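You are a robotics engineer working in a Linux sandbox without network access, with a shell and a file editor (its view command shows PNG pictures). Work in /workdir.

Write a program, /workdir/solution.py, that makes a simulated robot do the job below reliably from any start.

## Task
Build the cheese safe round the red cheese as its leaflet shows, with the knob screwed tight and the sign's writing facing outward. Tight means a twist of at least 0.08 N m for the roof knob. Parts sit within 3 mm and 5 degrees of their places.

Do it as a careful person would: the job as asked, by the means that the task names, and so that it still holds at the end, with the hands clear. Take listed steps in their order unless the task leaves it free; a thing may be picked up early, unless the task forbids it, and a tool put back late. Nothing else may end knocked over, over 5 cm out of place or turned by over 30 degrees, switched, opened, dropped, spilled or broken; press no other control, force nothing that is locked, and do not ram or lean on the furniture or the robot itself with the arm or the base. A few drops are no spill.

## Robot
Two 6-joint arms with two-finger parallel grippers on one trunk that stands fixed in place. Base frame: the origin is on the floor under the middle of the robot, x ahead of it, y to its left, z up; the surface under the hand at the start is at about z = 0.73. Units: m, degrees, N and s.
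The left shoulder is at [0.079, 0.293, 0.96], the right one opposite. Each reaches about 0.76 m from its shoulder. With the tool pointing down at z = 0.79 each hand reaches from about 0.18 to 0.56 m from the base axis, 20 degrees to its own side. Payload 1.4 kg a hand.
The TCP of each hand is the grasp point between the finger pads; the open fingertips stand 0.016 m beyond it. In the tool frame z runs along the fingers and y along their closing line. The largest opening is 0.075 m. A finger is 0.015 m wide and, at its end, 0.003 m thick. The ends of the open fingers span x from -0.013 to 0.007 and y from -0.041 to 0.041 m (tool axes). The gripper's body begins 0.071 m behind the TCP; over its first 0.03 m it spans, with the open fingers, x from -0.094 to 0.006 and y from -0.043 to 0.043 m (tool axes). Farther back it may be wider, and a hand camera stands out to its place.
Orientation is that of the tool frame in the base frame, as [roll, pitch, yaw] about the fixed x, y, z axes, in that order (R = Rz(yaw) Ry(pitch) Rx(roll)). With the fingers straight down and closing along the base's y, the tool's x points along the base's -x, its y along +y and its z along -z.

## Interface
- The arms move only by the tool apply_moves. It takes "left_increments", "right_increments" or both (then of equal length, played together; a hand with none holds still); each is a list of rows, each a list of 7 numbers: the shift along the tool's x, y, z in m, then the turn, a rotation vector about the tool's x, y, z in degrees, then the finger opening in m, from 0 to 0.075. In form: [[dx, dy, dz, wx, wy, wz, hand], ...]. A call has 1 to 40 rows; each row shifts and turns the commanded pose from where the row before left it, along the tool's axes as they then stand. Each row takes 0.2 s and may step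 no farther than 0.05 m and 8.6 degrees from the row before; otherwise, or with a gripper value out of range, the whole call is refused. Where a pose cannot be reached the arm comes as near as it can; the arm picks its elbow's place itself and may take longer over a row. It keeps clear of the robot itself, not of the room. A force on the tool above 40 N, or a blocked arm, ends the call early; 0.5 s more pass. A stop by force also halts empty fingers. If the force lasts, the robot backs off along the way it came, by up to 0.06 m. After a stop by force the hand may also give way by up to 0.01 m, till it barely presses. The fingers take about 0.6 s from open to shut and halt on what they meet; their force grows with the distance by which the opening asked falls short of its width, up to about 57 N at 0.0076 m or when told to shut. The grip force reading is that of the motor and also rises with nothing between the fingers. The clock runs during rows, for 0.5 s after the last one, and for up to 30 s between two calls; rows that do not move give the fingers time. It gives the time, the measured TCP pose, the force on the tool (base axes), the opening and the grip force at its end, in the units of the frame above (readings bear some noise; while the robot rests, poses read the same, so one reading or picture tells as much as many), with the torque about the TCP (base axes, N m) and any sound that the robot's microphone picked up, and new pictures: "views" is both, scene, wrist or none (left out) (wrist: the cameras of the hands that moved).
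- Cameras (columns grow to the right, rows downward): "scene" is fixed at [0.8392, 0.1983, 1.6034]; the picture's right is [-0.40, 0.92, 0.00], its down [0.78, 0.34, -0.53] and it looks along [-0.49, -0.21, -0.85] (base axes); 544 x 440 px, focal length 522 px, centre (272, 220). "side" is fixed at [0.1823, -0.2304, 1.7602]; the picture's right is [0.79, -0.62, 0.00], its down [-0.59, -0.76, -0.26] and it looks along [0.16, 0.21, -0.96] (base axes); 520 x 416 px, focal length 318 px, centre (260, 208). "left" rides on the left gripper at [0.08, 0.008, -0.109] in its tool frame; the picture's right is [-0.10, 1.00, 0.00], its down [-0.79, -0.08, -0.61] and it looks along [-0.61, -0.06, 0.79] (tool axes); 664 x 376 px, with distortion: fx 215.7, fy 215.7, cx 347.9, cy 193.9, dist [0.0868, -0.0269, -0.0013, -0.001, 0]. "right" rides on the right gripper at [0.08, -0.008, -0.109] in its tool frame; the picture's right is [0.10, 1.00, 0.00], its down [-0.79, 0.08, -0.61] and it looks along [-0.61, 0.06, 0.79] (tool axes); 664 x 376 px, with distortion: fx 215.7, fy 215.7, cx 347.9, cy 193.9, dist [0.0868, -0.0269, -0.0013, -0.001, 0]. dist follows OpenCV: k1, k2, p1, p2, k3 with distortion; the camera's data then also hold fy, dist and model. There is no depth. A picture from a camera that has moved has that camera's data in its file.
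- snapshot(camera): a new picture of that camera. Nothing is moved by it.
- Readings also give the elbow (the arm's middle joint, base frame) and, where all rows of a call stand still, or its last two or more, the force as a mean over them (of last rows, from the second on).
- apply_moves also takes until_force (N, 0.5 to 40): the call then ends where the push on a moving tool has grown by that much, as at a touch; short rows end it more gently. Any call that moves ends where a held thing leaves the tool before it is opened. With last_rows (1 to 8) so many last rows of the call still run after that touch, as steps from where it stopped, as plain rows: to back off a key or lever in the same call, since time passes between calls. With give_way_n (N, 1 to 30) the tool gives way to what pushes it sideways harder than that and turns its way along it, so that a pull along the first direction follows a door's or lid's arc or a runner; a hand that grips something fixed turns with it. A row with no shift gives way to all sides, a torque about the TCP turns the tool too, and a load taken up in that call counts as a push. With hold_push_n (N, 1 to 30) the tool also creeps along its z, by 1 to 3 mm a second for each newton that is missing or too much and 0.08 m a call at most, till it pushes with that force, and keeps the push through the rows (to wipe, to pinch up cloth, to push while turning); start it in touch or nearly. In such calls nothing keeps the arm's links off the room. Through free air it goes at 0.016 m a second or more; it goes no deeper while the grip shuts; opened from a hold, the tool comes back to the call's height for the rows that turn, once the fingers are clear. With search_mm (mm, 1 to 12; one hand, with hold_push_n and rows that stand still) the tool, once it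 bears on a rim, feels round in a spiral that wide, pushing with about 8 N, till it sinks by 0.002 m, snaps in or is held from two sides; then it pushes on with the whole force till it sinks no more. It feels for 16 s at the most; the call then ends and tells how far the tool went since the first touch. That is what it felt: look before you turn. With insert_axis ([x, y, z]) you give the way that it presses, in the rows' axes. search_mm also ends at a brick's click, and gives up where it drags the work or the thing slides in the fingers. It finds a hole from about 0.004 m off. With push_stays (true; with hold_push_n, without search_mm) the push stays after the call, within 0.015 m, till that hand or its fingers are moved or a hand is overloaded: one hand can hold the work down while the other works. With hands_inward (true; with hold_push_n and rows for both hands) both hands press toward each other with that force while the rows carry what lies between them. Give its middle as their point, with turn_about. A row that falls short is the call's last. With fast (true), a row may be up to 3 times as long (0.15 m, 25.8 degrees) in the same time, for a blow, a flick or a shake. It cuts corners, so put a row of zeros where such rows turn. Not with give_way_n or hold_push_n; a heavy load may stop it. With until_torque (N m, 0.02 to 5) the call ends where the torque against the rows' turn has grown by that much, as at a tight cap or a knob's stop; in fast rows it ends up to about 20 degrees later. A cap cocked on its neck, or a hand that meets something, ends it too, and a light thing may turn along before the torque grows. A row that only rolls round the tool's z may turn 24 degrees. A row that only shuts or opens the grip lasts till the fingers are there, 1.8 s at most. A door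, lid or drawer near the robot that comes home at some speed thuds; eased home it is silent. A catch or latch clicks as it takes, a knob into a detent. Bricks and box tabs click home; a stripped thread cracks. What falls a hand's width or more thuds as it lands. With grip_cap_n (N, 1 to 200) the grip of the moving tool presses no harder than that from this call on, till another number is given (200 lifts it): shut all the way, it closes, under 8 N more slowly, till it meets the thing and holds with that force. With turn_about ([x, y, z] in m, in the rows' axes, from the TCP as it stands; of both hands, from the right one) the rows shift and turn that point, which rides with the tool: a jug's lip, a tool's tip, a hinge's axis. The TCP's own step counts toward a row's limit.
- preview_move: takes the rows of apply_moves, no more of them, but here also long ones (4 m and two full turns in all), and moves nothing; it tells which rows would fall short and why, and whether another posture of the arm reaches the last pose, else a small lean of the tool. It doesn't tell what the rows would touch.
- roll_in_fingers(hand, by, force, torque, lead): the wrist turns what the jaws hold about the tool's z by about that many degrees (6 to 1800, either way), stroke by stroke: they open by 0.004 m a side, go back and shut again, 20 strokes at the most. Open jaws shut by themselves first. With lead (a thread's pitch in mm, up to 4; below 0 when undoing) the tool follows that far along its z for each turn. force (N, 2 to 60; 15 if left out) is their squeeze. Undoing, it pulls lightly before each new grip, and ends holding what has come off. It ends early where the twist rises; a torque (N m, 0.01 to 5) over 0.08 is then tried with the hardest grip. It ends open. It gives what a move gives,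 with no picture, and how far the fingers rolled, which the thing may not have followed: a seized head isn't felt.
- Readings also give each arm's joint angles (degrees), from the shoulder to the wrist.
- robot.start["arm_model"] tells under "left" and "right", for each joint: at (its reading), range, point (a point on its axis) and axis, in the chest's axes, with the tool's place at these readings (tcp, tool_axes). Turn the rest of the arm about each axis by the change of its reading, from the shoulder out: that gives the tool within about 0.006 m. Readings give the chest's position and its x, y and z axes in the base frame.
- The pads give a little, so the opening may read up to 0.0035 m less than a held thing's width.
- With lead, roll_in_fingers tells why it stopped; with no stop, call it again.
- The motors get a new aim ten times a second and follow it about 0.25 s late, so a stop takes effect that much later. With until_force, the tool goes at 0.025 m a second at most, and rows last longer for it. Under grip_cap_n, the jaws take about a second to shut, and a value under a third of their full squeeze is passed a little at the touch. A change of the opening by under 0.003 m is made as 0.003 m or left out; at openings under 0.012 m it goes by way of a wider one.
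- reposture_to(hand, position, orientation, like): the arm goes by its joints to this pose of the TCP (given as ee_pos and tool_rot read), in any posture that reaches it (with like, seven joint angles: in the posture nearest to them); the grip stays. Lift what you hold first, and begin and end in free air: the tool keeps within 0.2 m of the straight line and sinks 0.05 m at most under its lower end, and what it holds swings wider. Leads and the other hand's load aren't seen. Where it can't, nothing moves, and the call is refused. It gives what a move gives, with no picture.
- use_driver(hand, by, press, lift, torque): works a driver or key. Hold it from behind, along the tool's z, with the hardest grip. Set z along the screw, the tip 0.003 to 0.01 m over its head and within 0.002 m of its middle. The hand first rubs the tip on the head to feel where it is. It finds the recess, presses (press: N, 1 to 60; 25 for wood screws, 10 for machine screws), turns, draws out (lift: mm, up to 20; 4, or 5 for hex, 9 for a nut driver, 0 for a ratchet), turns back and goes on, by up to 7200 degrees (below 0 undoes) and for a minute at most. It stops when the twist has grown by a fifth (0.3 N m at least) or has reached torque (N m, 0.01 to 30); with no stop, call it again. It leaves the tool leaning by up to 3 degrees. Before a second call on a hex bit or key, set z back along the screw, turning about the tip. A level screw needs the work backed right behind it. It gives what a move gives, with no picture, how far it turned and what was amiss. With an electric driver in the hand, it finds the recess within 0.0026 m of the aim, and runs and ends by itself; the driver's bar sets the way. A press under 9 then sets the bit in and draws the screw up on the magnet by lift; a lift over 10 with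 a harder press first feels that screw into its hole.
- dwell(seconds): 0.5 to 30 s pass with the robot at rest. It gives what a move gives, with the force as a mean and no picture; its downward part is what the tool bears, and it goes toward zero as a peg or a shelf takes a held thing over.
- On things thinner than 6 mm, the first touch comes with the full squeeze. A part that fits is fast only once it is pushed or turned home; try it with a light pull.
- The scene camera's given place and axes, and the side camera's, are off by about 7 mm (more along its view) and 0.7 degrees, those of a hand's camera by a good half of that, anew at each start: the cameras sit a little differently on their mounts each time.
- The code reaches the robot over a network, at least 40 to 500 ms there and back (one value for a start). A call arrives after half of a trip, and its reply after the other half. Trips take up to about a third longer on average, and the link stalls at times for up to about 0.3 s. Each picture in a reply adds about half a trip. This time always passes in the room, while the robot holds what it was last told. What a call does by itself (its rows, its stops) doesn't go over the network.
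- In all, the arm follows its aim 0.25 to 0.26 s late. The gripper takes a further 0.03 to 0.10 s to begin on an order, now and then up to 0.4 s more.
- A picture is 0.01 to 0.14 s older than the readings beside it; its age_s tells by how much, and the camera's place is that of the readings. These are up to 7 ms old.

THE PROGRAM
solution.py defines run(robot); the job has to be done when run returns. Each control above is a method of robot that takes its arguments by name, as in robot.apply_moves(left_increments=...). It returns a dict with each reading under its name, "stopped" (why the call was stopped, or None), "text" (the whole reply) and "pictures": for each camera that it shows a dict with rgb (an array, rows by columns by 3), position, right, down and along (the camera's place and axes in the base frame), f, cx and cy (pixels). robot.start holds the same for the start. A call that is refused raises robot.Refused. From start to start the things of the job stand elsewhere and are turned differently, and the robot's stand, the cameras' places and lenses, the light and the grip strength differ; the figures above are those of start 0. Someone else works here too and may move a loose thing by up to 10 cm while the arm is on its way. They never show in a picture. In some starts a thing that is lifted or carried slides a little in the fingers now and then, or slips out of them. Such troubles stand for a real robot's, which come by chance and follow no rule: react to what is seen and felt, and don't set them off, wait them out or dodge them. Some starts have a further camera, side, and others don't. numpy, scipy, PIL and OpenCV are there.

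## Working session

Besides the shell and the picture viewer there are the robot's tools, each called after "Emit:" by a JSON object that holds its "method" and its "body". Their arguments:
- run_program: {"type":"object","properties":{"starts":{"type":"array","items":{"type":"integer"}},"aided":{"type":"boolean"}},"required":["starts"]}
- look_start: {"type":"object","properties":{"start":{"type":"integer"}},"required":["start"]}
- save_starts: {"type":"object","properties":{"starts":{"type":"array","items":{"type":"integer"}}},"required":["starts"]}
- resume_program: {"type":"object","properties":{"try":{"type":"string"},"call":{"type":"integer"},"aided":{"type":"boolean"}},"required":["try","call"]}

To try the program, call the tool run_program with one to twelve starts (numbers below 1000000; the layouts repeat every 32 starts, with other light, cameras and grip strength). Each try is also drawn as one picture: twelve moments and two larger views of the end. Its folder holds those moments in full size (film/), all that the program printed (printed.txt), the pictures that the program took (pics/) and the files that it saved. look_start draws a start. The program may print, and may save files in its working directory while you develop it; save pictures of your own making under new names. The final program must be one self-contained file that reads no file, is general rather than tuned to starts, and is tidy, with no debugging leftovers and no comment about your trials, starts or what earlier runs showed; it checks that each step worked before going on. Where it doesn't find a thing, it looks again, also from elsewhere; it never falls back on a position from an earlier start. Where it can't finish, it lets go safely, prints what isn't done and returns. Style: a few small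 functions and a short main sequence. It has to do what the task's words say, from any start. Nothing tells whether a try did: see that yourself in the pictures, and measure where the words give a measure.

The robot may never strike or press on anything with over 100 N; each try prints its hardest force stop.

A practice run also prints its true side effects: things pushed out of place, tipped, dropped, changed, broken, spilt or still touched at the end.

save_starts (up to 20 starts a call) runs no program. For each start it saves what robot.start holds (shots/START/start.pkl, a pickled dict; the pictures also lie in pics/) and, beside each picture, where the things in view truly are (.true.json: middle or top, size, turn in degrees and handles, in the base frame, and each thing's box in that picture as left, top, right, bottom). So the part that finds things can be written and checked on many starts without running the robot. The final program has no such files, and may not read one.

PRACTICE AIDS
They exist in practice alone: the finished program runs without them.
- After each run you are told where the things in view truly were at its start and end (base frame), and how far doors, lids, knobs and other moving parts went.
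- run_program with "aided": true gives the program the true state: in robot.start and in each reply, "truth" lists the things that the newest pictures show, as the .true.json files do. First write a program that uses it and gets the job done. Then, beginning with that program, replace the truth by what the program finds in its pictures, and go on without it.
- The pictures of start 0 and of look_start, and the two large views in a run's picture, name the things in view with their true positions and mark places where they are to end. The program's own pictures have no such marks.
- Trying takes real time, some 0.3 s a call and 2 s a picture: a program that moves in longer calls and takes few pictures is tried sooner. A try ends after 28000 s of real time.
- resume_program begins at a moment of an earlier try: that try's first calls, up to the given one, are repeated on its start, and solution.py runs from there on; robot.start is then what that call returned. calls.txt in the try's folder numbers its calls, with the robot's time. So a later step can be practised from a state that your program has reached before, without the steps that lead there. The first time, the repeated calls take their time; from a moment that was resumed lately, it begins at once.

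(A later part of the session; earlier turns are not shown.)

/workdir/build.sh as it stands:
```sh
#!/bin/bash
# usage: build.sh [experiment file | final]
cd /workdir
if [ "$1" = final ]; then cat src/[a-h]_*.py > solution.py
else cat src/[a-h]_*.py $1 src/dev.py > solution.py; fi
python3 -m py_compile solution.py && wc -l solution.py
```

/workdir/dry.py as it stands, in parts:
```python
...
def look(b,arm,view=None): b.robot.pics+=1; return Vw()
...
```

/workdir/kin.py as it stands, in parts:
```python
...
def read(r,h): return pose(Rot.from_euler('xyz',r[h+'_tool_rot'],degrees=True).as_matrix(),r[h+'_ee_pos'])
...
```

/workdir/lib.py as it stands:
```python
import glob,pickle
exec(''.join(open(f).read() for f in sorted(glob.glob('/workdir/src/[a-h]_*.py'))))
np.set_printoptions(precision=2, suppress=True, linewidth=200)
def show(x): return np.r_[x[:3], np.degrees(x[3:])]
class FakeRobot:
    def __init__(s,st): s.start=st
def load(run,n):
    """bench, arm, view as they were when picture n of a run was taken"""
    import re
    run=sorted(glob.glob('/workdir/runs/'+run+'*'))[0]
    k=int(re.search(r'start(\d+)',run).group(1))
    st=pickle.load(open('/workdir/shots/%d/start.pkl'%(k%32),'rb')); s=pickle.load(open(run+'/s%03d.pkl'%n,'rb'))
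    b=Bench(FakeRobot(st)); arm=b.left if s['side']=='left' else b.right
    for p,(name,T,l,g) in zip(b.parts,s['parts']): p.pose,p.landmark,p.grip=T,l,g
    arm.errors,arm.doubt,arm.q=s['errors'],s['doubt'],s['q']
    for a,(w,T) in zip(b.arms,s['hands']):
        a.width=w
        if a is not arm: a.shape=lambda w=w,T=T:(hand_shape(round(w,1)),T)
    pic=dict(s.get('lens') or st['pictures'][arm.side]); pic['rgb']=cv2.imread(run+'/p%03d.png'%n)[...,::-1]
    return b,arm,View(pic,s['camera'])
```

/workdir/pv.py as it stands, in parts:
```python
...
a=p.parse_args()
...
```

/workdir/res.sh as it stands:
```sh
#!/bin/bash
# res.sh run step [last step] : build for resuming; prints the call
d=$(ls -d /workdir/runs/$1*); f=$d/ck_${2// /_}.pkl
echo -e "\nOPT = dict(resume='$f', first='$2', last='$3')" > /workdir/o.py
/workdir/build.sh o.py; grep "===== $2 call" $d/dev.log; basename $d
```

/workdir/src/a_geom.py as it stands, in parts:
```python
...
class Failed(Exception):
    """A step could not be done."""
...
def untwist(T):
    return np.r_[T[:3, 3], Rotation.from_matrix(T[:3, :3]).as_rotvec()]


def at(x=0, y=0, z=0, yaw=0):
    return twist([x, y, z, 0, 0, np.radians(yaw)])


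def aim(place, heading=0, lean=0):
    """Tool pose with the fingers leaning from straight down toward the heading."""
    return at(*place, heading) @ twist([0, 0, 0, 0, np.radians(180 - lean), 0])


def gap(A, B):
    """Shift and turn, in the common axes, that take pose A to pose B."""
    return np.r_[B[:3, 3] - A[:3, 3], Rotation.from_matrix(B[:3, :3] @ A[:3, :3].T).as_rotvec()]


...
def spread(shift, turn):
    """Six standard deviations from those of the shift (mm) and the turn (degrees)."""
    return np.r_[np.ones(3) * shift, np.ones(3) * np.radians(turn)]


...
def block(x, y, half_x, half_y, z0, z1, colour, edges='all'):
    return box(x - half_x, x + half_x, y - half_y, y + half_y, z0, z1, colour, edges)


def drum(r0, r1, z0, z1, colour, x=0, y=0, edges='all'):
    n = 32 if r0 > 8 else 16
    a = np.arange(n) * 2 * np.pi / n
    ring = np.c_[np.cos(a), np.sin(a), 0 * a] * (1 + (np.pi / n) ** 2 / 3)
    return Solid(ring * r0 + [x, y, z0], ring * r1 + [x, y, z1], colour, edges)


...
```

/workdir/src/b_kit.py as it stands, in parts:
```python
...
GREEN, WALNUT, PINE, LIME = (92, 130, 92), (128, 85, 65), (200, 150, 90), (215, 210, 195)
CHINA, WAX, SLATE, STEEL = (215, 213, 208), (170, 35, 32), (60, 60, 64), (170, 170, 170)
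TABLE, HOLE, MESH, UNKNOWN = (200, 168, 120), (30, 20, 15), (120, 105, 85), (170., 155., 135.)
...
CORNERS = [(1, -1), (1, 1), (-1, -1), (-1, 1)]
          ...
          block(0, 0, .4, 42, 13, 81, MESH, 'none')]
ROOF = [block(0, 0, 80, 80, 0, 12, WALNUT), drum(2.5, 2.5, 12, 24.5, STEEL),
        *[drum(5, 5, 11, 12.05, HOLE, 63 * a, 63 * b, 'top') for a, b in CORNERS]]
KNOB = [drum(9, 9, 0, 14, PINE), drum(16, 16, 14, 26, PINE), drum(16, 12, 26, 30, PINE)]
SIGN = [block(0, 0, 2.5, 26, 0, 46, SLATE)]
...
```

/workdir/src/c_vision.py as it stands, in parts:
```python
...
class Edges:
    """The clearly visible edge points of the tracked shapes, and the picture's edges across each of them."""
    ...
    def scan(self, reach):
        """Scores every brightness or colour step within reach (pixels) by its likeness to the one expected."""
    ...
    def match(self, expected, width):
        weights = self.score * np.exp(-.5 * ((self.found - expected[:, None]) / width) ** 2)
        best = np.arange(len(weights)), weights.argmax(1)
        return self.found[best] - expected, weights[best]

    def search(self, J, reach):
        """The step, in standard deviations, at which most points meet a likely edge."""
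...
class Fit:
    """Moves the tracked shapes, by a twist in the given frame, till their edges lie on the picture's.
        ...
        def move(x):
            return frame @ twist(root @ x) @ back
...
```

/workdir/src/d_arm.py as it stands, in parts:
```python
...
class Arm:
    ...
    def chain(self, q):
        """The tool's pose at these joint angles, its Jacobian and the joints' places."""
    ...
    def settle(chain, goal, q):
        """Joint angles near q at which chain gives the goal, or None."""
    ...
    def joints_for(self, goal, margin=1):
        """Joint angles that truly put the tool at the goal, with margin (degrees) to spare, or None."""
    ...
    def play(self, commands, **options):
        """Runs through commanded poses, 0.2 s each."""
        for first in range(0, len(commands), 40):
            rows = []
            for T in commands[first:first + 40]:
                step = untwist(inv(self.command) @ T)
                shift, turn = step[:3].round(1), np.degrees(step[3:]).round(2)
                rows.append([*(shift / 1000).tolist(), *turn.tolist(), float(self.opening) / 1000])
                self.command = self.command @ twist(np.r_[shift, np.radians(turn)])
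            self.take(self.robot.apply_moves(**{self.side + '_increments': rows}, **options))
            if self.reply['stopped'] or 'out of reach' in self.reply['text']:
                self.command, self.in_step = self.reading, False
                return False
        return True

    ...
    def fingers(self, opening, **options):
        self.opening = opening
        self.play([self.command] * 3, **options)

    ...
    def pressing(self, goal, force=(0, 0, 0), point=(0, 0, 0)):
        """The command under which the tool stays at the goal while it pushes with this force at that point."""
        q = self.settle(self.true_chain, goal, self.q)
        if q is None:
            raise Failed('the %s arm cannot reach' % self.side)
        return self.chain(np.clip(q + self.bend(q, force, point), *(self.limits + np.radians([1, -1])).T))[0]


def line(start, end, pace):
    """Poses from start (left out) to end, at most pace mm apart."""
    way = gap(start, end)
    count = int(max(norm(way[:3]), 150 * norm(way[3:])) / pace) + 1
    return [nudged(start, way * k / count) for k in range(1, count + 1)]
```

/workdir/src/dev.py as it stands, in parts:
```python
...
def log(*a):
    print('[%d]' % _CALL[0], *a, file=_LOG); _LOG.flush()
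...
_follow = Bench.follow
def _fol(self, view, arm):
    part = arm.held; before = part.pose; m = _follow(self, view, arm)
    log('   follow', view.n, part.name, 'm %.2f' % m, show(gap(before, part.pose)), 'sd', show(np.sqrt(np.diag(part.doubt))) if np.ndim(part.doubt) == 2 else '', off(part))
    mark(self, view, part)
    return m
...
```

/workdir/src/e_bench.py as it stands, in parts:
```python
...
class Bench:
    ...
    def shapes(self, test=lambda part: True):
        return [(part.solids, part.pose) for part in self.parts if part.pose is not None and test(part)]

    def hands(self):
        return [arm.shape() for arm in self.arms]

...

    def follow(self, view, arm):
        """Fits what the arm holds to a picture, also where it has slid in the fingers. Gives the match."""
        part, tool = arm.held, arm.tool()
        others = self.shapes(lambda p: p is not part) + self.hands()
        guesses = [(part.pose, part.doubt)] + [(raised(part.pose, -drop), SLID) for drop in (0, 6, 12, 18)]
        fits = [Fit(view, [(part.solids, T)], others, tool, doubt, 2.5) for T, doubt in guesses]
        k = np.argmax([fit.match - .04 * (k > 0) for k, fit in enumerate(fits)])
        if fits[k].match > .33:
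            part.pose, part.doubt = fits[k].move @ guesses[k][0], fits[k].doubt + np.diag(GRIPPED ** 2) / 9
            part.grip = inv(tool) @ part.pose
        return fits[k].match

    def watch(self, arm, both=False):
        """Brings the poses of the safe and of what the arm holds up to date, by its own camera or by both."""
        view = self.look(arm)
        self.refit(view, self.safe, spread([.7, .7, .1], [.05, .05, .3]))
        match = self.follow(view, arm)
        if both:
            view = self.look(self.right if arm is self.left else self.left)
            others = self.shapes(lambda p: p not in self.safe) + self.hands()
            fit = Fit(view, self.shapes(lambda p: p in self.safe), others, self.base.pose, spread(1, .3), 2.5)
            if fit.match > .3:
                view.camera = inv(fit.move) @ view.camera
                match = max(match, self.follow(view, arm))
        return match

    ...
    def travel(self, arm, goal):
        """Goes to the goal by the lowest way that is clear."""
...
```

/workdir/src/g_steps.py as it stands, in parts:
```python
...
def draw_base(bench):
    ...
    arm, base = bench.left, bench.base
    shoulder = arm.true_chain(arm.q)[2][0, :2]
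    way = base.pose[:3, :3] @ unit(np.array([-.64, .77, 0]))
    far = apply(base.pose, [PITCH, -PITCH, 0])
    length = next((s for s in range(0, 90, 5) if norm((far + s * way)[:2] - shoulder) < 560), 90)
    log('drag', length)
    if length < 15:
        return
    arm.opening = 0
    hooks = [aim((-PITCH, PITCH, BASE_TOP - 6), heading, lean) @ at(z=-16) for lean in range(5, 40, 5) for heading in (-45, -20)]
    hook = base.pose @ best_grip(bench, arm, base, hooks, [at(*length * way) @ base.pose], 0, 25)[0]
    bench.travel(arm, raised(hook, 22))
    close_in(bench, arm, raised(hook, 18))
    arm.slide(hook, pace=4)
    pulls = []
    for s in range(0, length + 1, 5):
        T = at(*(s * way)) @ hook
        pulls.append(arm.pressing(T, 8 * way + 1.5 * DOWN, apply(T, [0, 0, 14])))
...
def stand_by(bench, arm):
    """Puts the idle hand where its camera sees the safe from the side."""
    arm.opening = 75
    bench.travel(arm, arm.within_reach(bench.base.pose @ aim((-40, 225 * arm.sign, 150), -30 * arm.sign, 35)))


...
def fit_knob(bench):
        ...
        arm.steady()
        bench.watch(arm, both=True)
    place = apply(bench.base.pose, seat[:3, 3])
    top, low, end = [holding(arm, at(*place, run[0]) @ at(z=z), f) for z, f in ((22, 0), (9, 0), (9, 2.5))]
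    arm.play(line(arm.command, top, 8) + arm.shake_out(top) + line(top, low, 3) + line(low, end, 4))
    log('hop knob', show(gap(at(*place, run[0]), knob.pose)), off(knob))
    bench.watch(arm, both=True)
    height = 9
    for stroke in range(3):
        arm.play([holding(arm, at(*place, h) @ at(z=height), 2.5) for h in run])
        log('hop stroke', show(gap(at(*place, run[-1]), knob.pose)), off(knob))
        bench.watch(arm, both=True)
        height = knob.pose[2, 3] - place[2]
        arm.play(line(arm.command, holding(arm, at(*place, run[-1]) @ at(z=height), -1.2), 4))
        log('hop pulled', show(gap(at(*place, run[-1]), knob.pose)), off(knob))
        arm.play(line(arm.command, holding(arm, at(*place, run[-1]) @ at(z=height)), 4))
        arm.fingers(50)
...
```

```bash
cd /workdir; cat > hl.sh <<'E'
#!/bin/bash
# hl.sh run [extra pattern] : highlights
grep -h "=====\|hop\|pressed\|settled\|!!\|moved\|base \[\|real\|seated\|grip \|Failed\|Error${2:+\\|$2}" /workdir/runs/$1*/dev.log | sed 's/ sd \[[^]]*\]//; s/  */ /g; s/\(\.[0-9][0-9]\)[0-9]*/\1/g' | cut -c1-${W:-150}
E
chmod +x hl.sh; ./hl.sh 017 "follow\|right [0-9]* rows"; python3 pv.py 017 10-17 -c 2 -s 1.4 -r 0,0,664,300
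```

```text
[184] ===== screen 4 call 184 real 613
[184] grip screen [ 0. 0. 88.] lean 10 head -90 -89 merit 35
[193] follow 4 screen m 0.82 [ 0.68 0.19 0.22 -0. -0.25 -0.15] true-believed [-0. -0.4 0.1] yaw -90.0 tilt 0
[197] follow 5 screen m 0.76 [-0.09 0.03 -0.05 -0.01 0.07 0.04] true-believed [-1.1 -0.6 -0. ] yaw -88.0 tilt 0
[198] follow 6 screen m 0.90 [ 0.02 0.09 0.39 -0.05 -0.01 0.17] true-believed [-1.1 -0.7 -0.4] yaw -88.0 tilt 0
[199] hop 0 [-1.2 0.69 -5.97 0.2 0.3 -0.06]
[200] pressed [-0.87 0.47 -0.78 0.09 0.26 0.04]
[204] settled screen 0.92 [-0.39 0.21 -0.69 -0.01 -0.16 -0.29] true-believed [-0.5 -0.2 0.4] yaw -89.0 tilt 0
[204] ===== roof call 204 real 684
[205] grip roof [-4. -2. 30.] lean 25 head 20 22 merit 34
[206] right 6 rows tool [ 23.76 -217.62 93.79] lag [-1.92 1.65 1.33] F [-6.1 -0.6 -0.4] w 24.4 t 489.3
[208] right 6 rows tool [ 26.68 -217.13 54.69] lag [0.83 2.47 3.13] F [-2.3 0.2 -0.1] w 24.4 t 491.7
[209] right 9 rows tool [ 25.69 -219.3 51.77] lag [-0.31 0.41 0.27] F [0.4 0.4 0. ] w 24.4 t 494.1
[211] right 3 rows {'grip_cap_n': 200} tool [ 25.22 -220.34 51.74] lag [-0.31 0.31 0.37] F [-2.3 -0.5 0.2] w 4.4 t 496.0
[213] right 4 rows tool [ 15.46 -222.92 59.2 ] lag [ -9.71 -2.25 -11.52] F [ 1.8 0.8 -4.5] w 4.4 t 498.0
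[214] follow 11 roof m 0.81 [-0.02 -0.15 0.02 -0.01 0. -0.29] true-believed [-0.4 -0.1 -0.2] yaw -90.0 tilt 2
[215] right 14 rows tool [-39.21 35.13 181.84] lag [-4.83 -3.08 -7.53] F [-9.4 -8.3 -4.8] w 4.4 t 503.1
[216] right 1 rows tool [-38.53 36.01 181.21] lag [-3.83 -1.88 -4.89] F [3.8 3.8 0.1] w 4.4 t 503.9
[217] right 9 rows tool [-38.86 34.17 175.79] lag [ -4.25 -3.65 -10.15] F [ 2.4 1.6 -1. ] w 4.4 t 506.4
[218] follow 12 roof m 0.76 [ 0.02 0.04 -0.02 0.01 -0.01 0.07] true-believed [-0.2 -0.5 0.6] yaw -88.0 tilt 1
[219] follow 13 roof m 0.73 [ 0.04 -0.02 0.61 -0.04 -0.01 0.18] true-believed [-0.3 -0.5 -0. ] yaw -88.0 tilt 1
[220] right 18 rows tool [-39.56 35.17 159.52] lag [-1.61 0.1 -4.45] F [ 5.9 5.5 -0.2] w 4.4 t 513.1
[220] hop 0 [-1.25 0.56 -6.23 -0.17 0.35 0.21]
[221] right 5 rows tool [-38.99 33.85 157.75] lag [ 6.91 5.07 13.6 ] F [3.5 3.9 3.6] w 4.4 t 514.8
[221] pressed [-0.63 -0.73 -1.5 -0.13 0.26 0.01]
[222] right 3 rows tool [-39.36 35.1 158.87] lag [-2.57 -0.86 -4.17] F [7.4 7.6 1.7] w 4.4 t 516.0
[223] right 3 rows tool [-38.09 34.82 160.29] lag [-1.27 -1.16 -2.77] F [-0.4 0.1 -1.6] w 23.6 t 517.5
[224] right 6 rows tool [-37.77 33.86 201.29] lag [ 0.38 -0.88 0.97] F [-9.8 -8.1 -3.7] w 23.6 t 519.4
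[225] settled roof 0.74 [ 0.52 0.31 -0.87 0.26 -0.03 0.09] true-believed [-0.1 0.3 0.3] yaw -88.0 tilt 0
[225] ===== knob call 225 real 745
[226] right 15 rows tool [ -66.92 -188.6 149.45] lag [ 0.69 1.17 -0.99] F [1.7 1.9 1.3] w 74.4 t 523.8
[228] grip sweep 10 60 -120
[228] grip knob [ 0. 0. 24.] lean 10 head -100 -100 merit 20
[237] follow 20 knob m 0.73 [ 0.03 -1.17 0.77 -0.18 0.04 -0.01] true-believed [-0.2 0.8 0.5] yaw -90.0 tilt 1
[241] follow 21 knob m 0.60 [ 0.01 0.05 0.03 0.02 -0.06 0.02] true-believed [-0.7 -1. 0.8] yaw 70.0 tilt 0
[242] follow 22 knob m 0.66 [ -0.42 -0.36 -12.33 -0.22 0.2 -0.01] true-believed [-0.4 -0.7 13.1] yaw 70.0 tilt 0
[245] follow 23 knob m 0.48 [ 0.73 1. 0.34 -1.77 1.17 -0.01] true-believed [-1.6 -1.8 12.7] yaw 70.0 tilt 1
[246] follow 24 knob m 0.55 [ -0.99 -0.83 -20.52 -0.16 0.3 -0.02] true-believed [-0.7 -1. 33.2] yaw 70.0 tilt 1
[247] hop knob [-2.13 1.04 3.49 0.35 0.61 0.21] true-believed [-1.9 -2.5 33.2] yaw 70.0 tilt 3
[248] follow 25 knob m 0.22 [0. 0. 0. 0. 0. 0.] true-believed [-1.5 -2. 33.3] yaw 70.0 tilt 3
[249] follow 26 knob m 0.42 [ -0.06 -0.08 -16.81 0.43 -0.29 0. ] true-believed [-1.4 -1.8 49.1] yaw 70.0 tilt 3
Refused: row 37 steps farther than a row can; nothing moved
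[249] real 814 s
```

View /workdir/v/a.png

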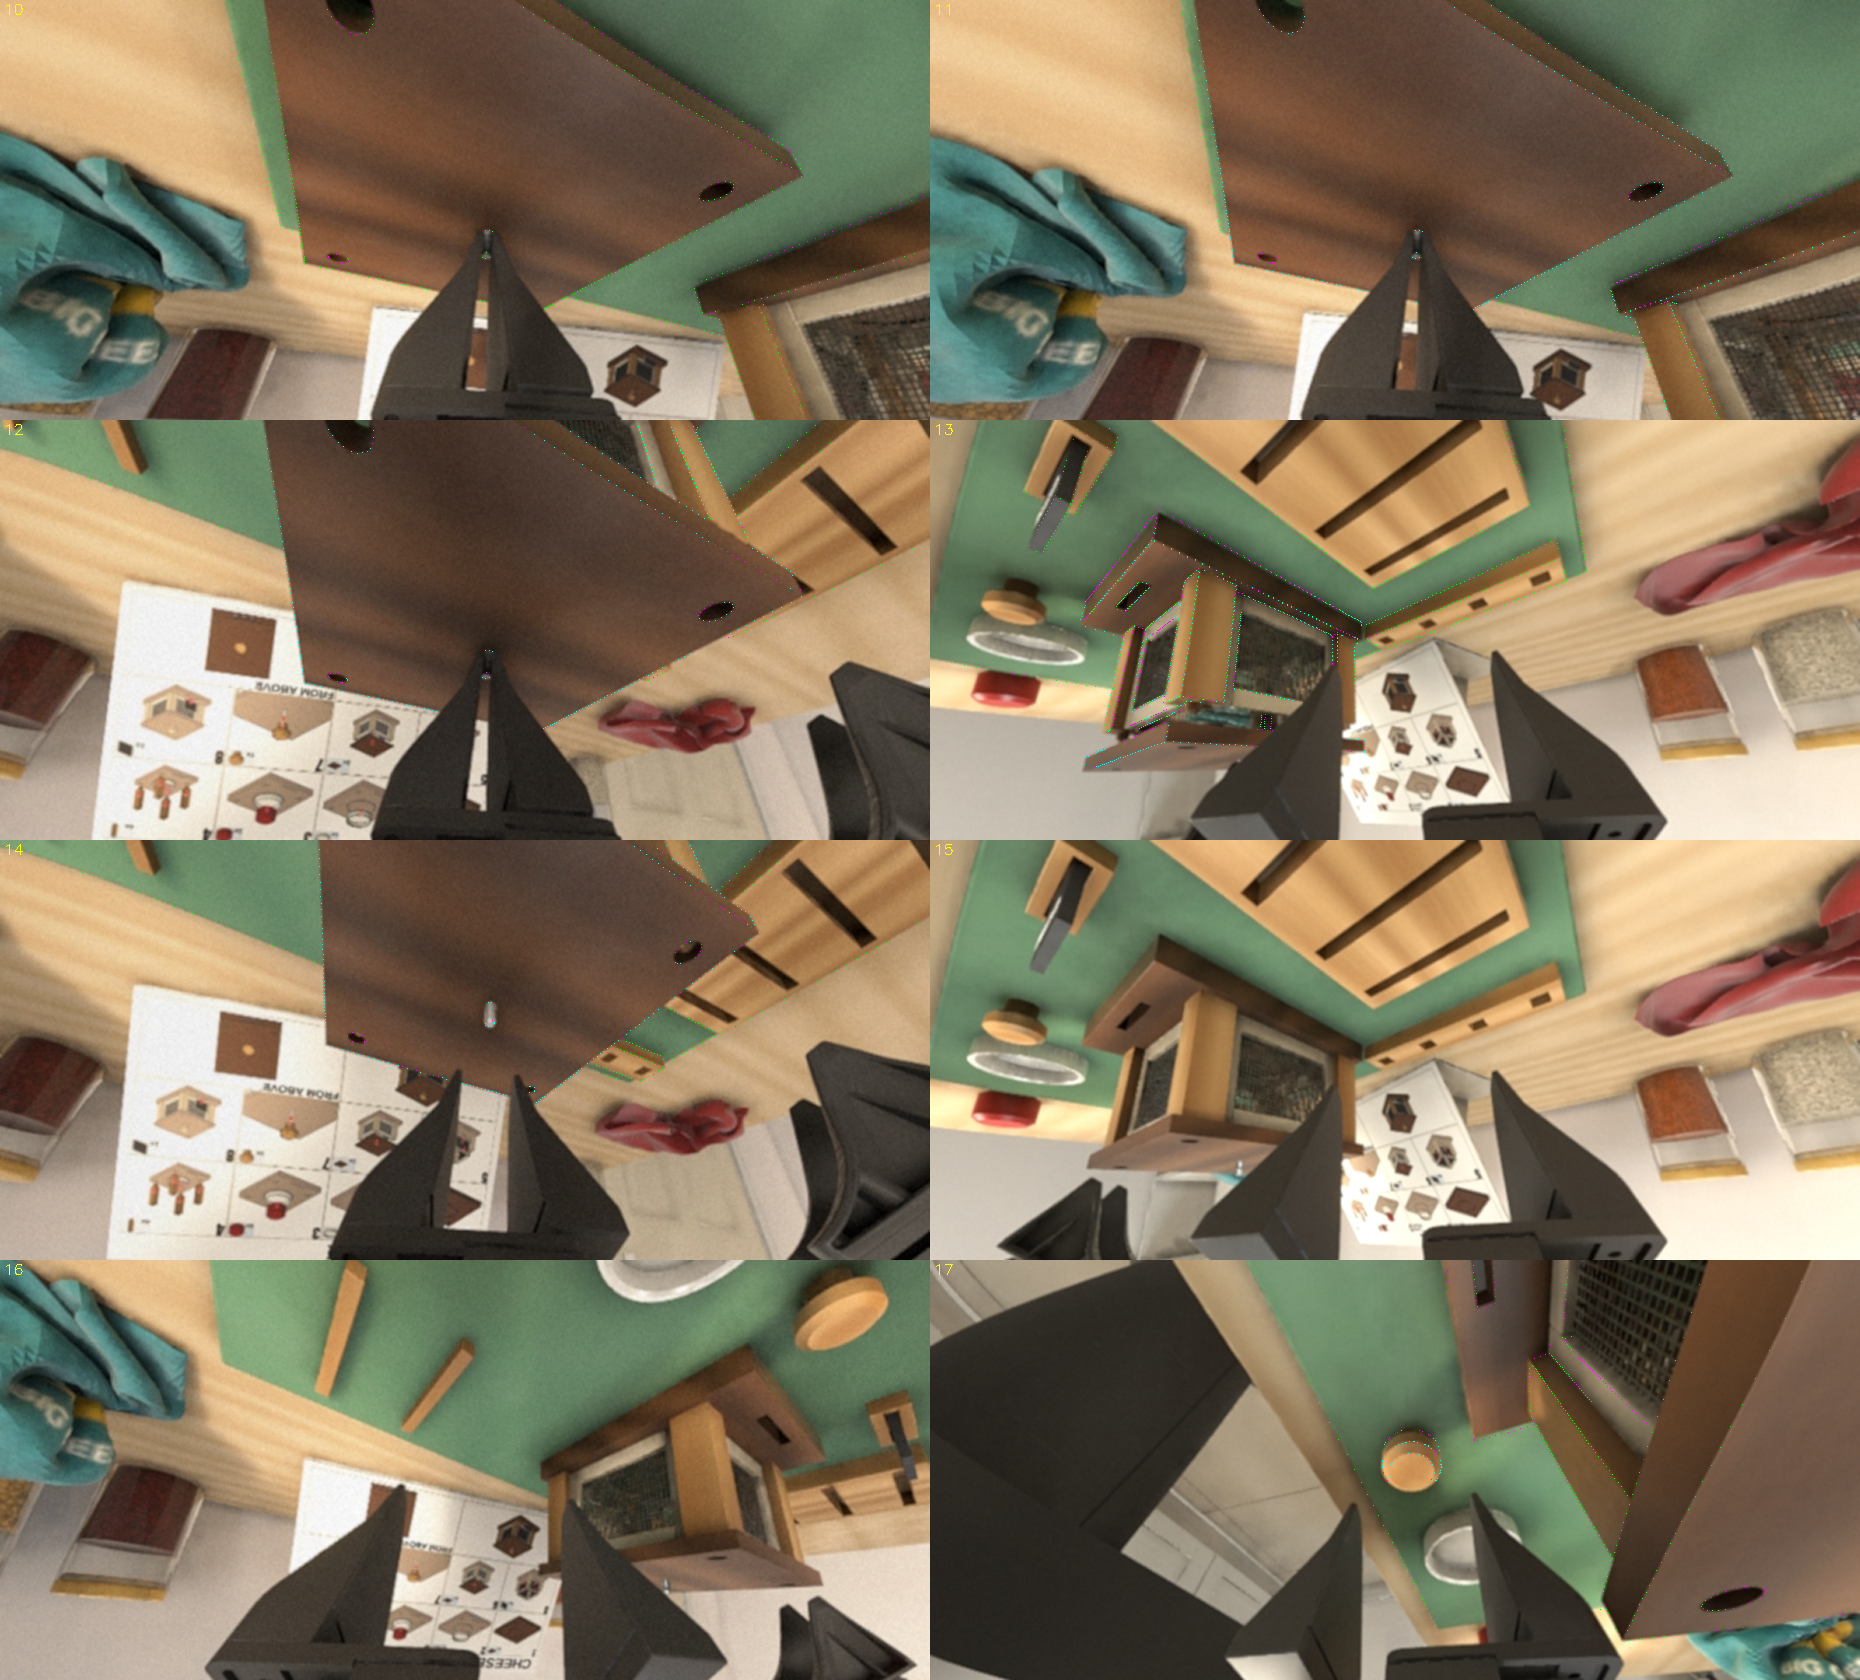

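```bash
cd /workdir; python3 pv.py 017 18 19 20 21 23 25 -c 3 -s 3.5 -r 260,90,440,250 -o v/b.png;  python3 pv.py 017 22 24 26 -c 3 -s 3.5 -r 390,160,570,320; python3 -c "
import cv2,numpy as np
cv2.imwrite('v/a.png',np.vstack([cv2.imread('v/b.png'),cv2.imread('v/a.png')]))"
```

```text
(no output)
```

View /workdir/v/a.png

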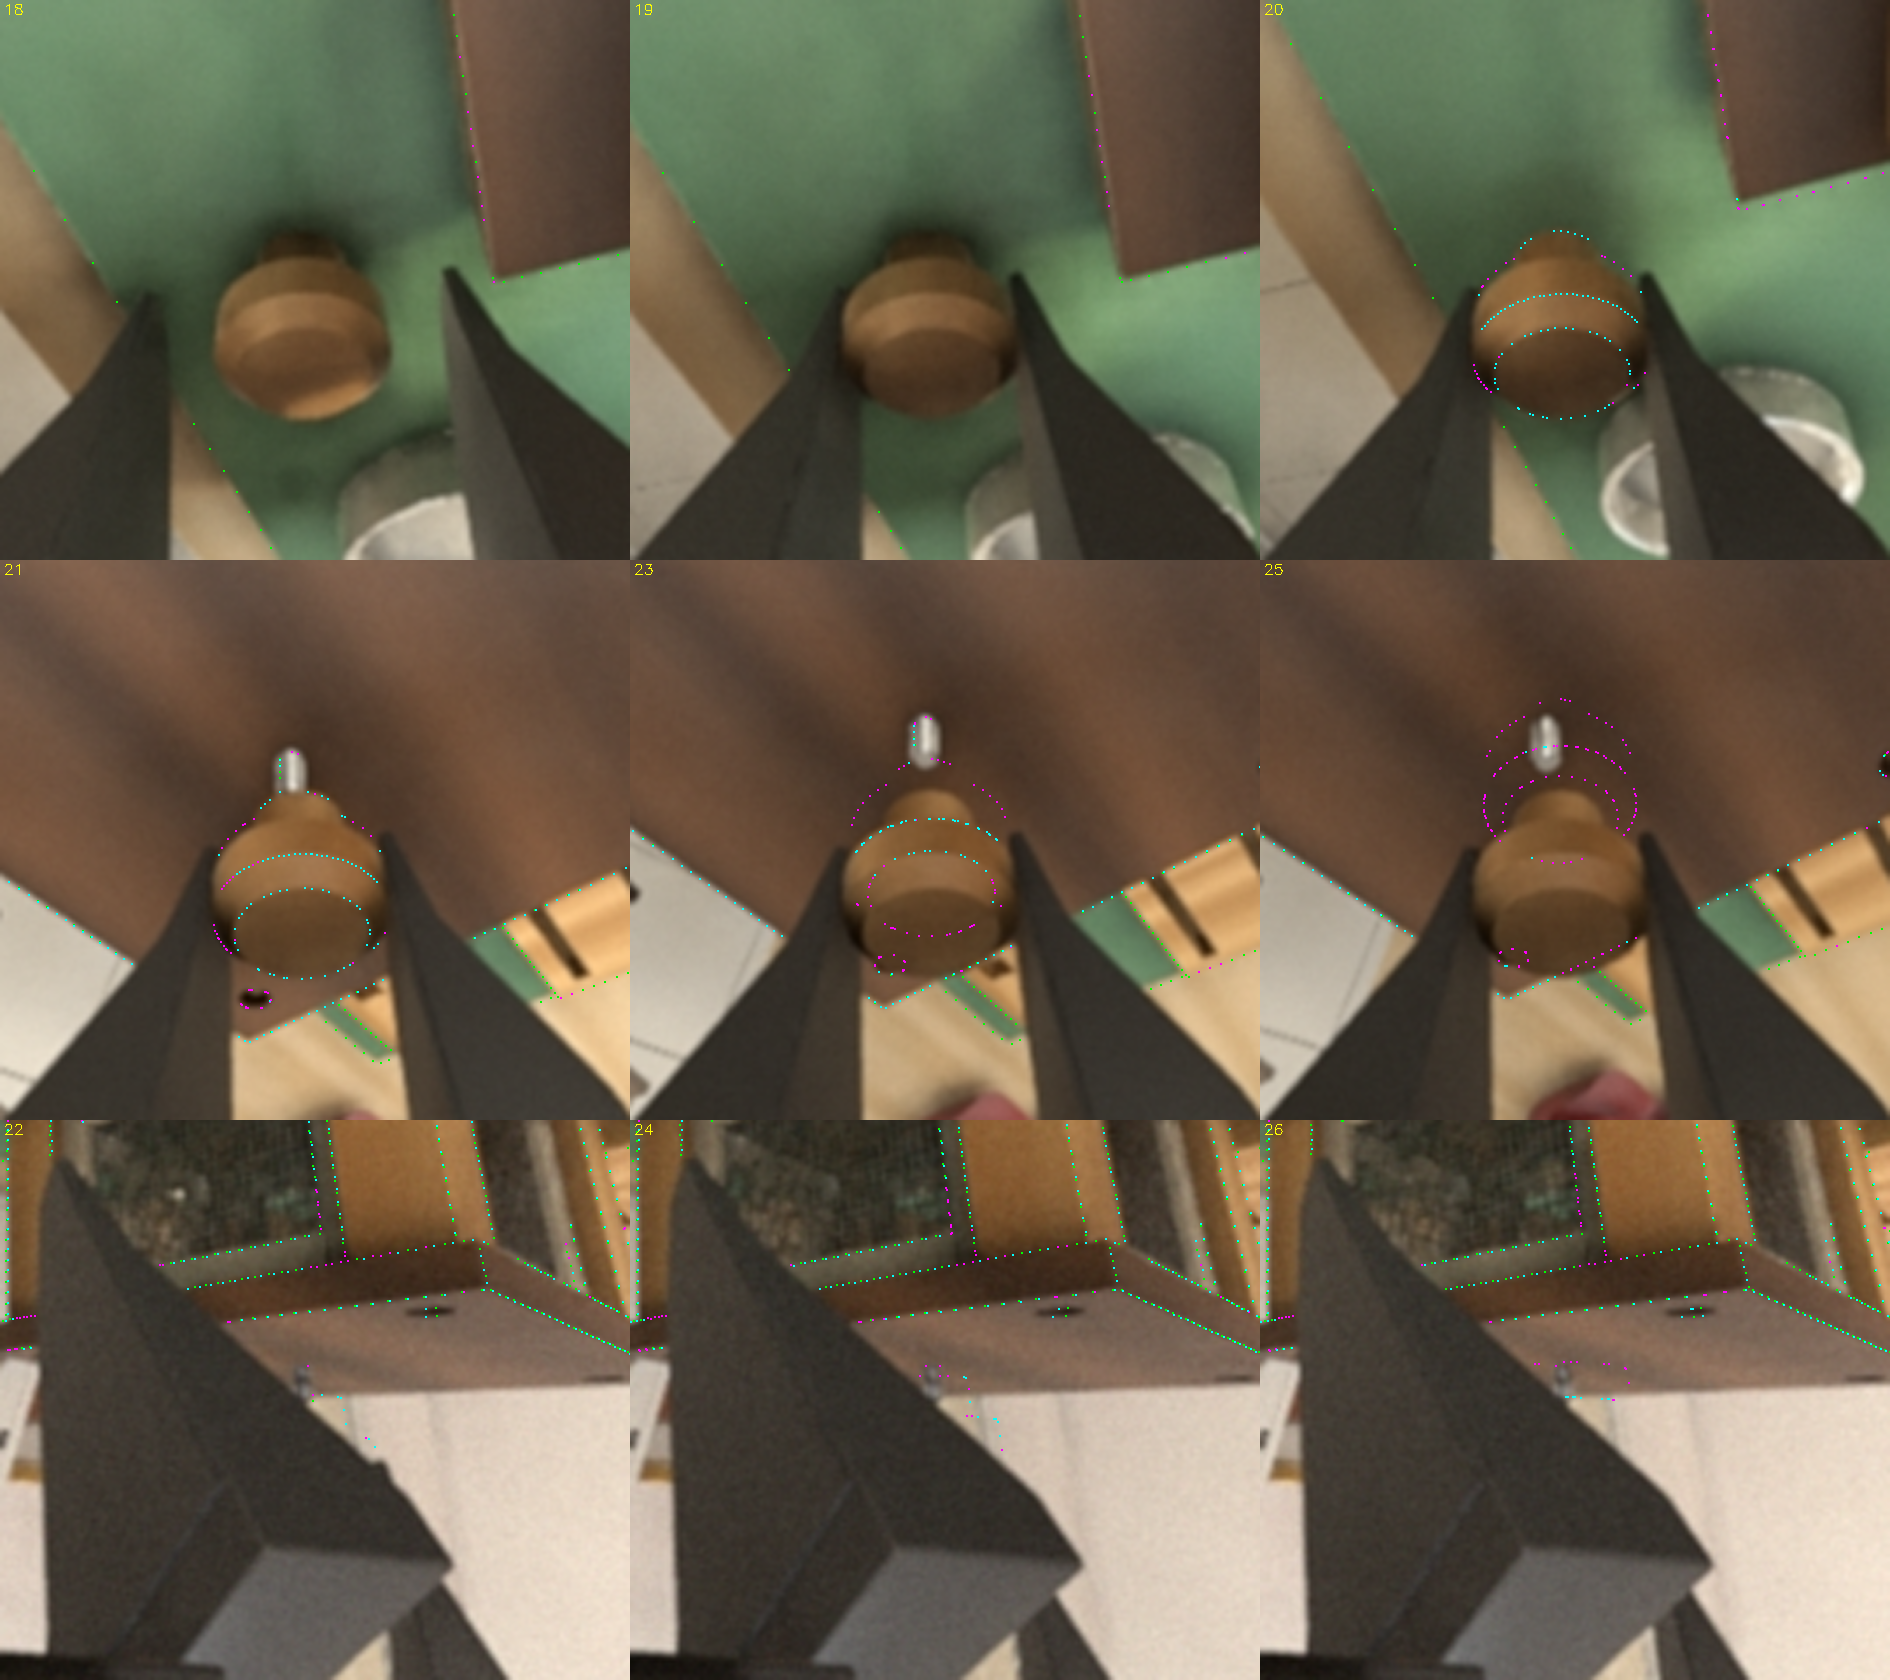

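```bash
cd /workdir; export OMP_NUM_THREADS=1; cat > shape.py <<'E'
# coordinate search of shape parameters over several pictures
from lib import *
def tune(make,p0,cases,doubt,steps=(1,.5,.25),fixed=()):
    p=np.array(p0,float)
    def score(p):
        sol=make(p); t=0
        for view,T,others in cases:
            f=Fit(view,[(sol,T)],others,T,doubt,2)
            E=Edges(view,[(sol,f.move@T)],others,1.5); E.scan(4)
            t+=np.minimum(E.match(np.zeros(len(E.points)),.6)[1]/.4,1).mean()
        return t/len(cases)
    best=score(p); print(p,best)
    for st in steps:
        for rep in range(2):
            for i in range(len(p)):
                if i in fixed: continue
                for d in (st,-st):
                    while True:
                        q=p.copy(); q[i]+=d; s=score(q)
                        if s>best+.001: p,best=q,s
                        else: break
        print(p,round(best,3))
    return p
def case(run,n,name,T=None):
    b,arm,view=load(run,n); b.look(arm,view); part=[p for p in b.parts if p.name==name][0]
    return view,part.pose if T is None else T,b.shapes(lambda p:p is not part)+b.hands()
if __name__=='__main__':
    cs=[case('017',n,'knob') for n in (17,18,19,20,21)]
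    K=cs[1][1]; cs+=[case('017',n,'knob',K) for n in (13,15,16)]
    tune(lambda p:[drum(p[0],p[1],0,p[2],PINE),drum(16,16,p[2],p[3],PINE),drum(16,p[4],p[3],30,PINE)],[9,9,14,26,12],cs,spread([1,1,.5],.5))
    cs=[case('017',n,'roof') for n in (8,9,14,21,23)]
    tune(lambda p:[block(0,0,80,80,0,12,WALNUT),drum(p[0],p[0],12,p[1],STEEL),*[drum(p[2],p[2],11,12.05,HOLE,p[3]*a,p[3]*b,'top') for a,b in CORNERS]],[2.5,24.5,5,63],cs,spread([1,1,.5],.3),(.5,.25))
E
python3 shape.py
```

```text
[ 9.  9. 14. 26. 12.] 0.6942415445165178
[ 9. 10. 17. 26. 12.] 0.776
[ 9.   9.5 17.  26.  12. ] 0.782
[ 9.   9.5 17.  26.  12. ] 0.782
[ 2.5 24.5  5.  63. ] 0.7091638825405698
[ 2. 25.  5. 63.] 0.726
[ 2.   25.5   4.75 63.  ] 0.73
```

```bash
cd /workdir; export OMP_NUM_THREADS=1; python3 - <<'E'
s=open('src/b_kit.py').read()
s=s.replace("KNOB = [drum(9, 9, 0, 14, PINE), drum(16, 16, 14, 26, PINE),","KNOB = [drum(9, 9.5, 0, 17, PINE), drum(16, 16, 17, 26, PINE),")
s=s.replace("drum(2.5, 2.5, 12, 24.5, STEEL)","drum(2.5, 2.5, 12, 25, STEEL)").replace("drum(5, 5, 11, 12.05","drum(4.8, 4.8, 11, 12.05")
open('src/b_kit.py','w').write(s)

s=open('src/d_arm.py').read()
s=s.replace('''        for first in range(0, len(commands), 40):
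''','''        commands = [T for start, end in zip([self.command] + commands, commands) for T in line(start, end, 45, 8.3)]
        for first in range(0, len(commands), 40):
''')
s=s.replace('''def line(start, end, pace):
    """Poses from start (left out) to end, at most pace mm apart."""
    way = gap(start, end)
    count = int(max(norm(way[:3]), 150 * norm(way[3:])) / pace) + 1
''','''def line(start, end, pace, turn=None):
    """Poses from start (left out) to end, at most pace mm and turn degrees apart."""
    way = gap(start, end)
    count = int(max(norm(way[:3]) / pace, np.degrees(norm(way[3:])) / (turn or pace / 2.5))) + 1
''')
open('src/d_arm.py','w').write(s)

s=open('src/e_bench.py').read()
s=s.replace('''    def follow(self, view, arm):
        """Fits what the arm holds to a picture, also where it has slid in the fingers. Gives the match."""''','''    def follow(self, view, arm, drops=()):
        """Fits what the arm holds to a picture, also where it has slid down in the fingers. Gives the match."""''')
s=s.replace("for drop in (0, 6, 12, 18)]","for drop in drops]").replace("if fits[k].match > .33:","if fits[k].match > .4 and fits[k].count > 30:")
s=s.replace("match = self.follow(view, arm)\n","match = self.follow(view, arm, (0, 6, 12, 18))\n").replace("match = max(match, self.follow(view, arm))","self.follow(view, arm)")
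open('src/e_bench.py','w').write(s)
s=open('src/dev.py').read()
s=s.replace("def _fol(self, view, arm):","def _fol(self, view, arm, *a):").replace("_follow(self, view, arm)","_follow(self, view, arm, *a)")
open('src/dev.py','w').write(s)
s=open('src/g_steps.py').read()
s=s.replace("    arm.opening = 75\n    bench.travel(arm, arm.within","    arm.opening = 0\n    bench.travel(arm, arm.within")
s=s.replace("for stroke in range(3):","for stroke in range(5):")
open('src/g_steps.py','w').write(s)
E
./res.sh 017_start21 knob; sed -n '1p;41p;$p' runs/017_start21/calls.txt; wc -l runs/017_start21/calls.txt
```

```text
1139 solution.py
[225] ===== knob call 225 real 745
017_start21
1 3.6 s apply_moves
41 96.0 s apply_moves
249 567.6 s snapshot
249 runs/017_start21/calls.txt
```

Emit:
{"method": "resume_program", "body": {"try": "017_start21", "call": 225, "aided": true}}

```text
start 21: the program ran to its end; ended at 739 s after 75 calls; force stops 0; side effects: safe post0 on the floor; safe screen0 on the floor; safe roof on the floor; picture: runs/018_start21/film.png
truly, at the start (base frame, m): corner post middle [0.555, 0.335, 0.802], turned -90.0 degrees; corner post middle [0.555, 0.277, 0.802], turned 0.0 degrees; corner post middle [0.555, 0.219, 0.802], turned -90.0 degrees; corner post middle [0.555, 0.161, 0.802], turned -180.0 degrees; fly screen middle [0.315, 0.28, 0.79], turned -90.0 degrees; fly screen middle [0.361, 0.28, 0.79], turned -90.0 degrees; fly screen middle [0.407, 0.28, 0.79], turned -90.0 degrees; fly screen middle [0.453, 0.28, 0.79], turned -90.0 degrees; cheese dish middle [0.34, -0.125, 0.75], turned -90.0 degrees; waxed cheese truckle middle [0.351, -0.331, 0.751], turned -100.0 degrees; cheese safe roof middle [0.515,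 -0.19, 0.763], turned -90.0 degrees; slate sign middle [0.31, 0.145, 0.765], turned -90.0 degrees; roof knob middle [0.318, -0.024, 0.755], turned -90.0 degrees; cheese safe base middle [0.475, 0.028, 0.754], turned -90.0 degrees; green work board middle [0.44, 0.04, 0.745], turned -90.0 degrees
truly, at the end (base frame, m): corner post middle [0.201, 0.289, 0.012], turned -95.0 degrees; corner post middle [0.326, -0.018, 0.768], turned -167.0 degrees; corner post middle [0.484, 0.151, 0.808], turned -168.0 degrees; corner post middle [0.511, 0.03, 0.808], turned 102.0 degrees; fly screen middle [0.249, -0.086, 0.032], turned -114.0 degrees; fly screen middle [0.422, 0.139, 0.811], turned 11.0 degrees; fly screen middle [0.451, 0.016, 0.811], turned 12.0 degrees; fly screen middle [0.497, 0.09, 0.811], turned -78.0 degrees; cheese dish middle [0.34, -0.125, 0.75], turned -90.0 degrees; waxed cheese truckle middle [0.351, -0.331, 0.751], turned -100.0 degrees; cheese safe roof middle [0.249, 0.097, 0.047], turned -76.0 degrees; slate sign middle [0.309, 0.146, 0.765], turned -90.0 degrees; roof knob middle [0.257, 0.099, 0.064], turned 179.0 degrees; cheese safe base middle [0.426, 0.075, 0.754], turned -78.0 degrees; green work board middle [0.44, 0.04, 0.745], turned -90.0 degrees; teal t-shirt middle [0.688, -0.411, 0.762], its own corners (two of the hem, then the upper outer ends) [[0.609, -0.415, 0.731], [0.681, -0.407, 0.731], [0.737, -0.509, 0.731], [0.633, -0.334, 0.731]], the middle of its top edge [0.772, -0.433, 0.735], 20% lying open
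ne 1128, in run
    try: _run(_Robot(robot))
         ~~~~^^^^^^^^^^^^^^^
  File "solution.py", line 1126, in _run
    step(bench, *details)
    ~~~~^^^^^^^^^^^^^^^^^
  File "solution.py", line 1005, in fit_sign
    pick(bench, arm, sign, grip, 51, 70)
    ~~~~^^^^^^^^^^^^^^^^^^^^^^^^^^^^^^^^
  File "solution.py", line 779, in pick
    bench.travel(arm, raised(part.pose @ grip, 40))
    ~~~~~~~~~~~~^^^^^^^^^^^^^^^^^^^^^^^^^^^^^^^^^^^
  File "solution.py", line 739, in travel
    raise Failed('the %s arm was stopped on its way' % arm.side)
<run_path>.Failed: the left arm was stopped on its way
```

```bash
cd /workdir; ./hl.sh 018 "follow"
```

```text
[225] ===== knob call 225 real 83
[228] grip sweep 10 60 -120
[228] grip knob [ 0. 0. 24.] lean 10 head -100 -100 merit 20
[237] follow 6 knob m 0.77 [-0.38 -0.95 0.77 -0.21 0.07 0.01] true-believed [0.1 1.4 0.8] yaw -90.0 tilt 1
[241] follow 7 knob m 0.57 [ 0.02 0.08 -0. 0.02 -0.02 0.01] true-believed [-1.2 -0.6 0.8] yaw 70.0 tilt 0
[242] follow 8 knob m 0.88 [-0.05 -0.06 0.13 -0. 0.01 0. ] true-believed [-1.2 -0.5 0.7] yaw 70.0 tilt 0
[245] follow 9 knob m 0.65 [-0.01 0.03 -0.03 0.08 -0.02 0.01] true-believed [-1.1 -0.1 0.7] yaw 70.0 tilt 0
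[246] follow 10 knob m 0.90 [ 0.02 -0.01 -0.01 -0.03 -0.03 0. ] true-believed [-1.1 -0.1 0.7] yaw 70.0 tilt 0
[247] hop knob [0.42 0.59 5.71 0.09 0.05 0.12] true-believed [-1.2 -0.2 -0. ] yaw 70.0 tilt 0
[248] follow 11 knob m 0.63 [ 0.01 0.02 -0.04 -0.02 0.09 -0.01] true-believed [-1.3 -0.1 -0. ] yaw 70.0 tilt 0
[249] follow 12 knob m 0.50 [-0.02 0.02 -0.01 0.02 0.01 -0.01] true-believed [-1.3 -0.1 -0. ] yaw 70.0 tilt 0
[251] !! apply_moves None ['left hand out of reach, approached as far as the arm can: row 2 (row 2: joint 6 at its end (1 is at the shoulder); short b
[251] hop stroke [ -2.52 -6.38 5.93 0.05 -4.59 -31.94] true-believed [-0.1 3.5 0.8] yaw -142.0 tilt 1
[252] follow 13 knob m 0.62 [-1.3 -0.65 -0.08 -1.15 3.13 -0.09] true-believed [-0.1 1.5 0.3] yaw -142.0 tilt 1
[253] follow 14 knob m 0.32 [0. 0. 0. 0. 0. 0.] true-believed [-0.1 1.5 0.3] yaw -142.0 tilt 1
[254] hop pulled [-1.18 -6.73 6.8 -1.12 -0.44 -1.49] true-believed [-0.5 0.8 -0.1] yaw -111.0 tilt 1
[258] !! apply_moves None ['left hand out of reach, approached as far as the arm can: row 1 (row 1: joint 6 at its end (1 is at the shoulder); short b
[261] hop stroke [ -58.8 -92.01 5.31 -16.95 -14.63 -157.18] true-believed [54.5 89.2 -0.1] yaw 115.0 tilt 0
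[262] follow 15 knob m 0.29 [0. 0. 0. 0. 0. 0.] true-believed [53.5 88.9 -0.1] yaw 115.0 tilt 0
[263] follow 16 knob m 0.22 [0. 0. 0. 0. 0. 0.] true-believed [53.5 88.9 -0.1] yaw 115.0 tilt 0
[264] hop pulled [ -56.35 -91.99 15.02 -15.58 -15.7 -157.1 ] true-believed [52.3 89. -9.8] yaw 115.0 tilt 0
[270] hop stroke [-1.95 10.86 1.79 1.76 0.7 0.77] true-believed [-10. -20. 8.9] yaw -141.0 tilt 3
[271] follow 17 knob m 0.17 [0. 0. 0. 0. 0. 0.] true-believed [-13. -21.9 8.2] yaw -141.0 tilt 3
[272] follow 18 knob m 0.47 [ 0.15 0.42 0.96 -0.19 0.34 0.02] true-believed [-13.2 -22.4 7.2] yaw -141.0 tilt 3
[273] hop pulled [ 0.17 11.56 4.87 1.69 0.45 0.74] true-believed [-13. -21.7 6.8] yaw -141.0 tilt 4
[277] !! apply_moves None ['left hand out of reach, approached as far as the arm can: row 1 (row 1: joint 6 at its end (1 is at the shoulder); short b
[280] hop stroke [ -54.52 -85.66 3.45 -13.82 -13. -157.5 ] true-believed [22.7 97.2 5.6] yaw -148.0 tilt 2
[281] follow 19 knob m 0.25 [0. 0. 0. 0. 0. 0.] true-believed [22.7 97.2 5.6] yaw -148.0 tilt 2
[283] hop pulled [ -49.19 -88. 15.95 -11.61 -15.1 -157.62] true-believed [17.9 99.2 -6.9] yaw -148.0 tilt 2
[289] hop stroke [-17.47 -6.38 -2.29 -1.01 3.27 -0.64] true-believed [-18.1 15.5 12. ] yaw -177.0 tilt 3
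[290] follow 21 knob m 0.16 [0. 0. 0. 0. 0. 0.] true-believed [-18.4 16.8 11.4] yaw -177.0 tilt 3
[292] hop pulled [-16.39 -6.25 -1.28 -0.98 2.9 -0.93] true-believed [-19.1 15.4 11. ] yaw -177.0 tilt 3
[296] !! apply_moves None ['left hand out of reach, approached as far as the arm can: row 1 (row 1: joint 6 at its end (1 is at the shoulder); short b
[299] !! apply_moves None ['heard: thud, thud, thud, thud']
[299] ===== sign call 299 real 481
[299] grip sign [ 0. 0. 36.] lean 55 head -0 1 merit 25
[300] !! apply_moves None ["left hand out of reach, approached as far as the arm can: row 20 (row 20: the arm would meet the robot's body; short by 0.
 raise Failed('the %s arm was stopped on its way' % arm.side)
<run_path>.Failed: the left arm was stopped on its way
[300] real 488 s
```

```bash
cd /workdir; export OMP_NUM_THREADS=1; python3 - <<'E'
s=open('src/d_arm.py').read()
s=s.replace('''        q = self.settle(self.true_chain, goal, self.q)
        if q is None:
            raise Failed('the %s arm cannot reach' % self.side)
        return self.chain(np.clip''','''        q = self.joints_for(goal, -2)
        if q is None:
            raise Failed('the %s arm cannot reach' % self.side)
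        return self.chain(np.clip''')
open('src/d_arm.py','w').write(s)
E
cat > e6.py <<'E'

def probe(b):
    import re
    L, R = b.arms
    for a in b.arms: a.board = at(0, 0, 730)
    R.move(aim((300, -400, 230), 0, 15))
    for heading, lean, z in ((0, 55, 50), (0, 45, 50), (0, 30, 35), (-40, 30, 35), (-90, 30, 35), (0, 55, 110), (0, 10, 35)):
        out = []
        for y in (-100, -50, 0, 50, 100, 150, 200):
            goals = [aim((x, y, z), heading, lean) for x in range(420, 150, -10)]
            rows, c = [], L.command
            for T in [aim((380, 150, 200), heading / 2, lean)] + goals:
                st = untwist(inv(c) @ T); c = T
                rows.append([*(st[:3] / 1000).tolist(), *np.degrees(st[3:]).tolist(), .07])
            t = b.robot.preview_move(left_increments=rows)['text']
            m = re.search(r'row (\d+)[^(]*body', t)
            out.append(420 - 10 * (int(m.group(1)) - 2) if m else None)
            if y in (0, 100): log('hop text', t[:420].replace('\n', ' / '))
        log('hop first x', heading, lean, z, out)
OPT = dict(steps=[('probe', probe)])
E
./build.sh e6.py
```

```text
1157 solution.py
```

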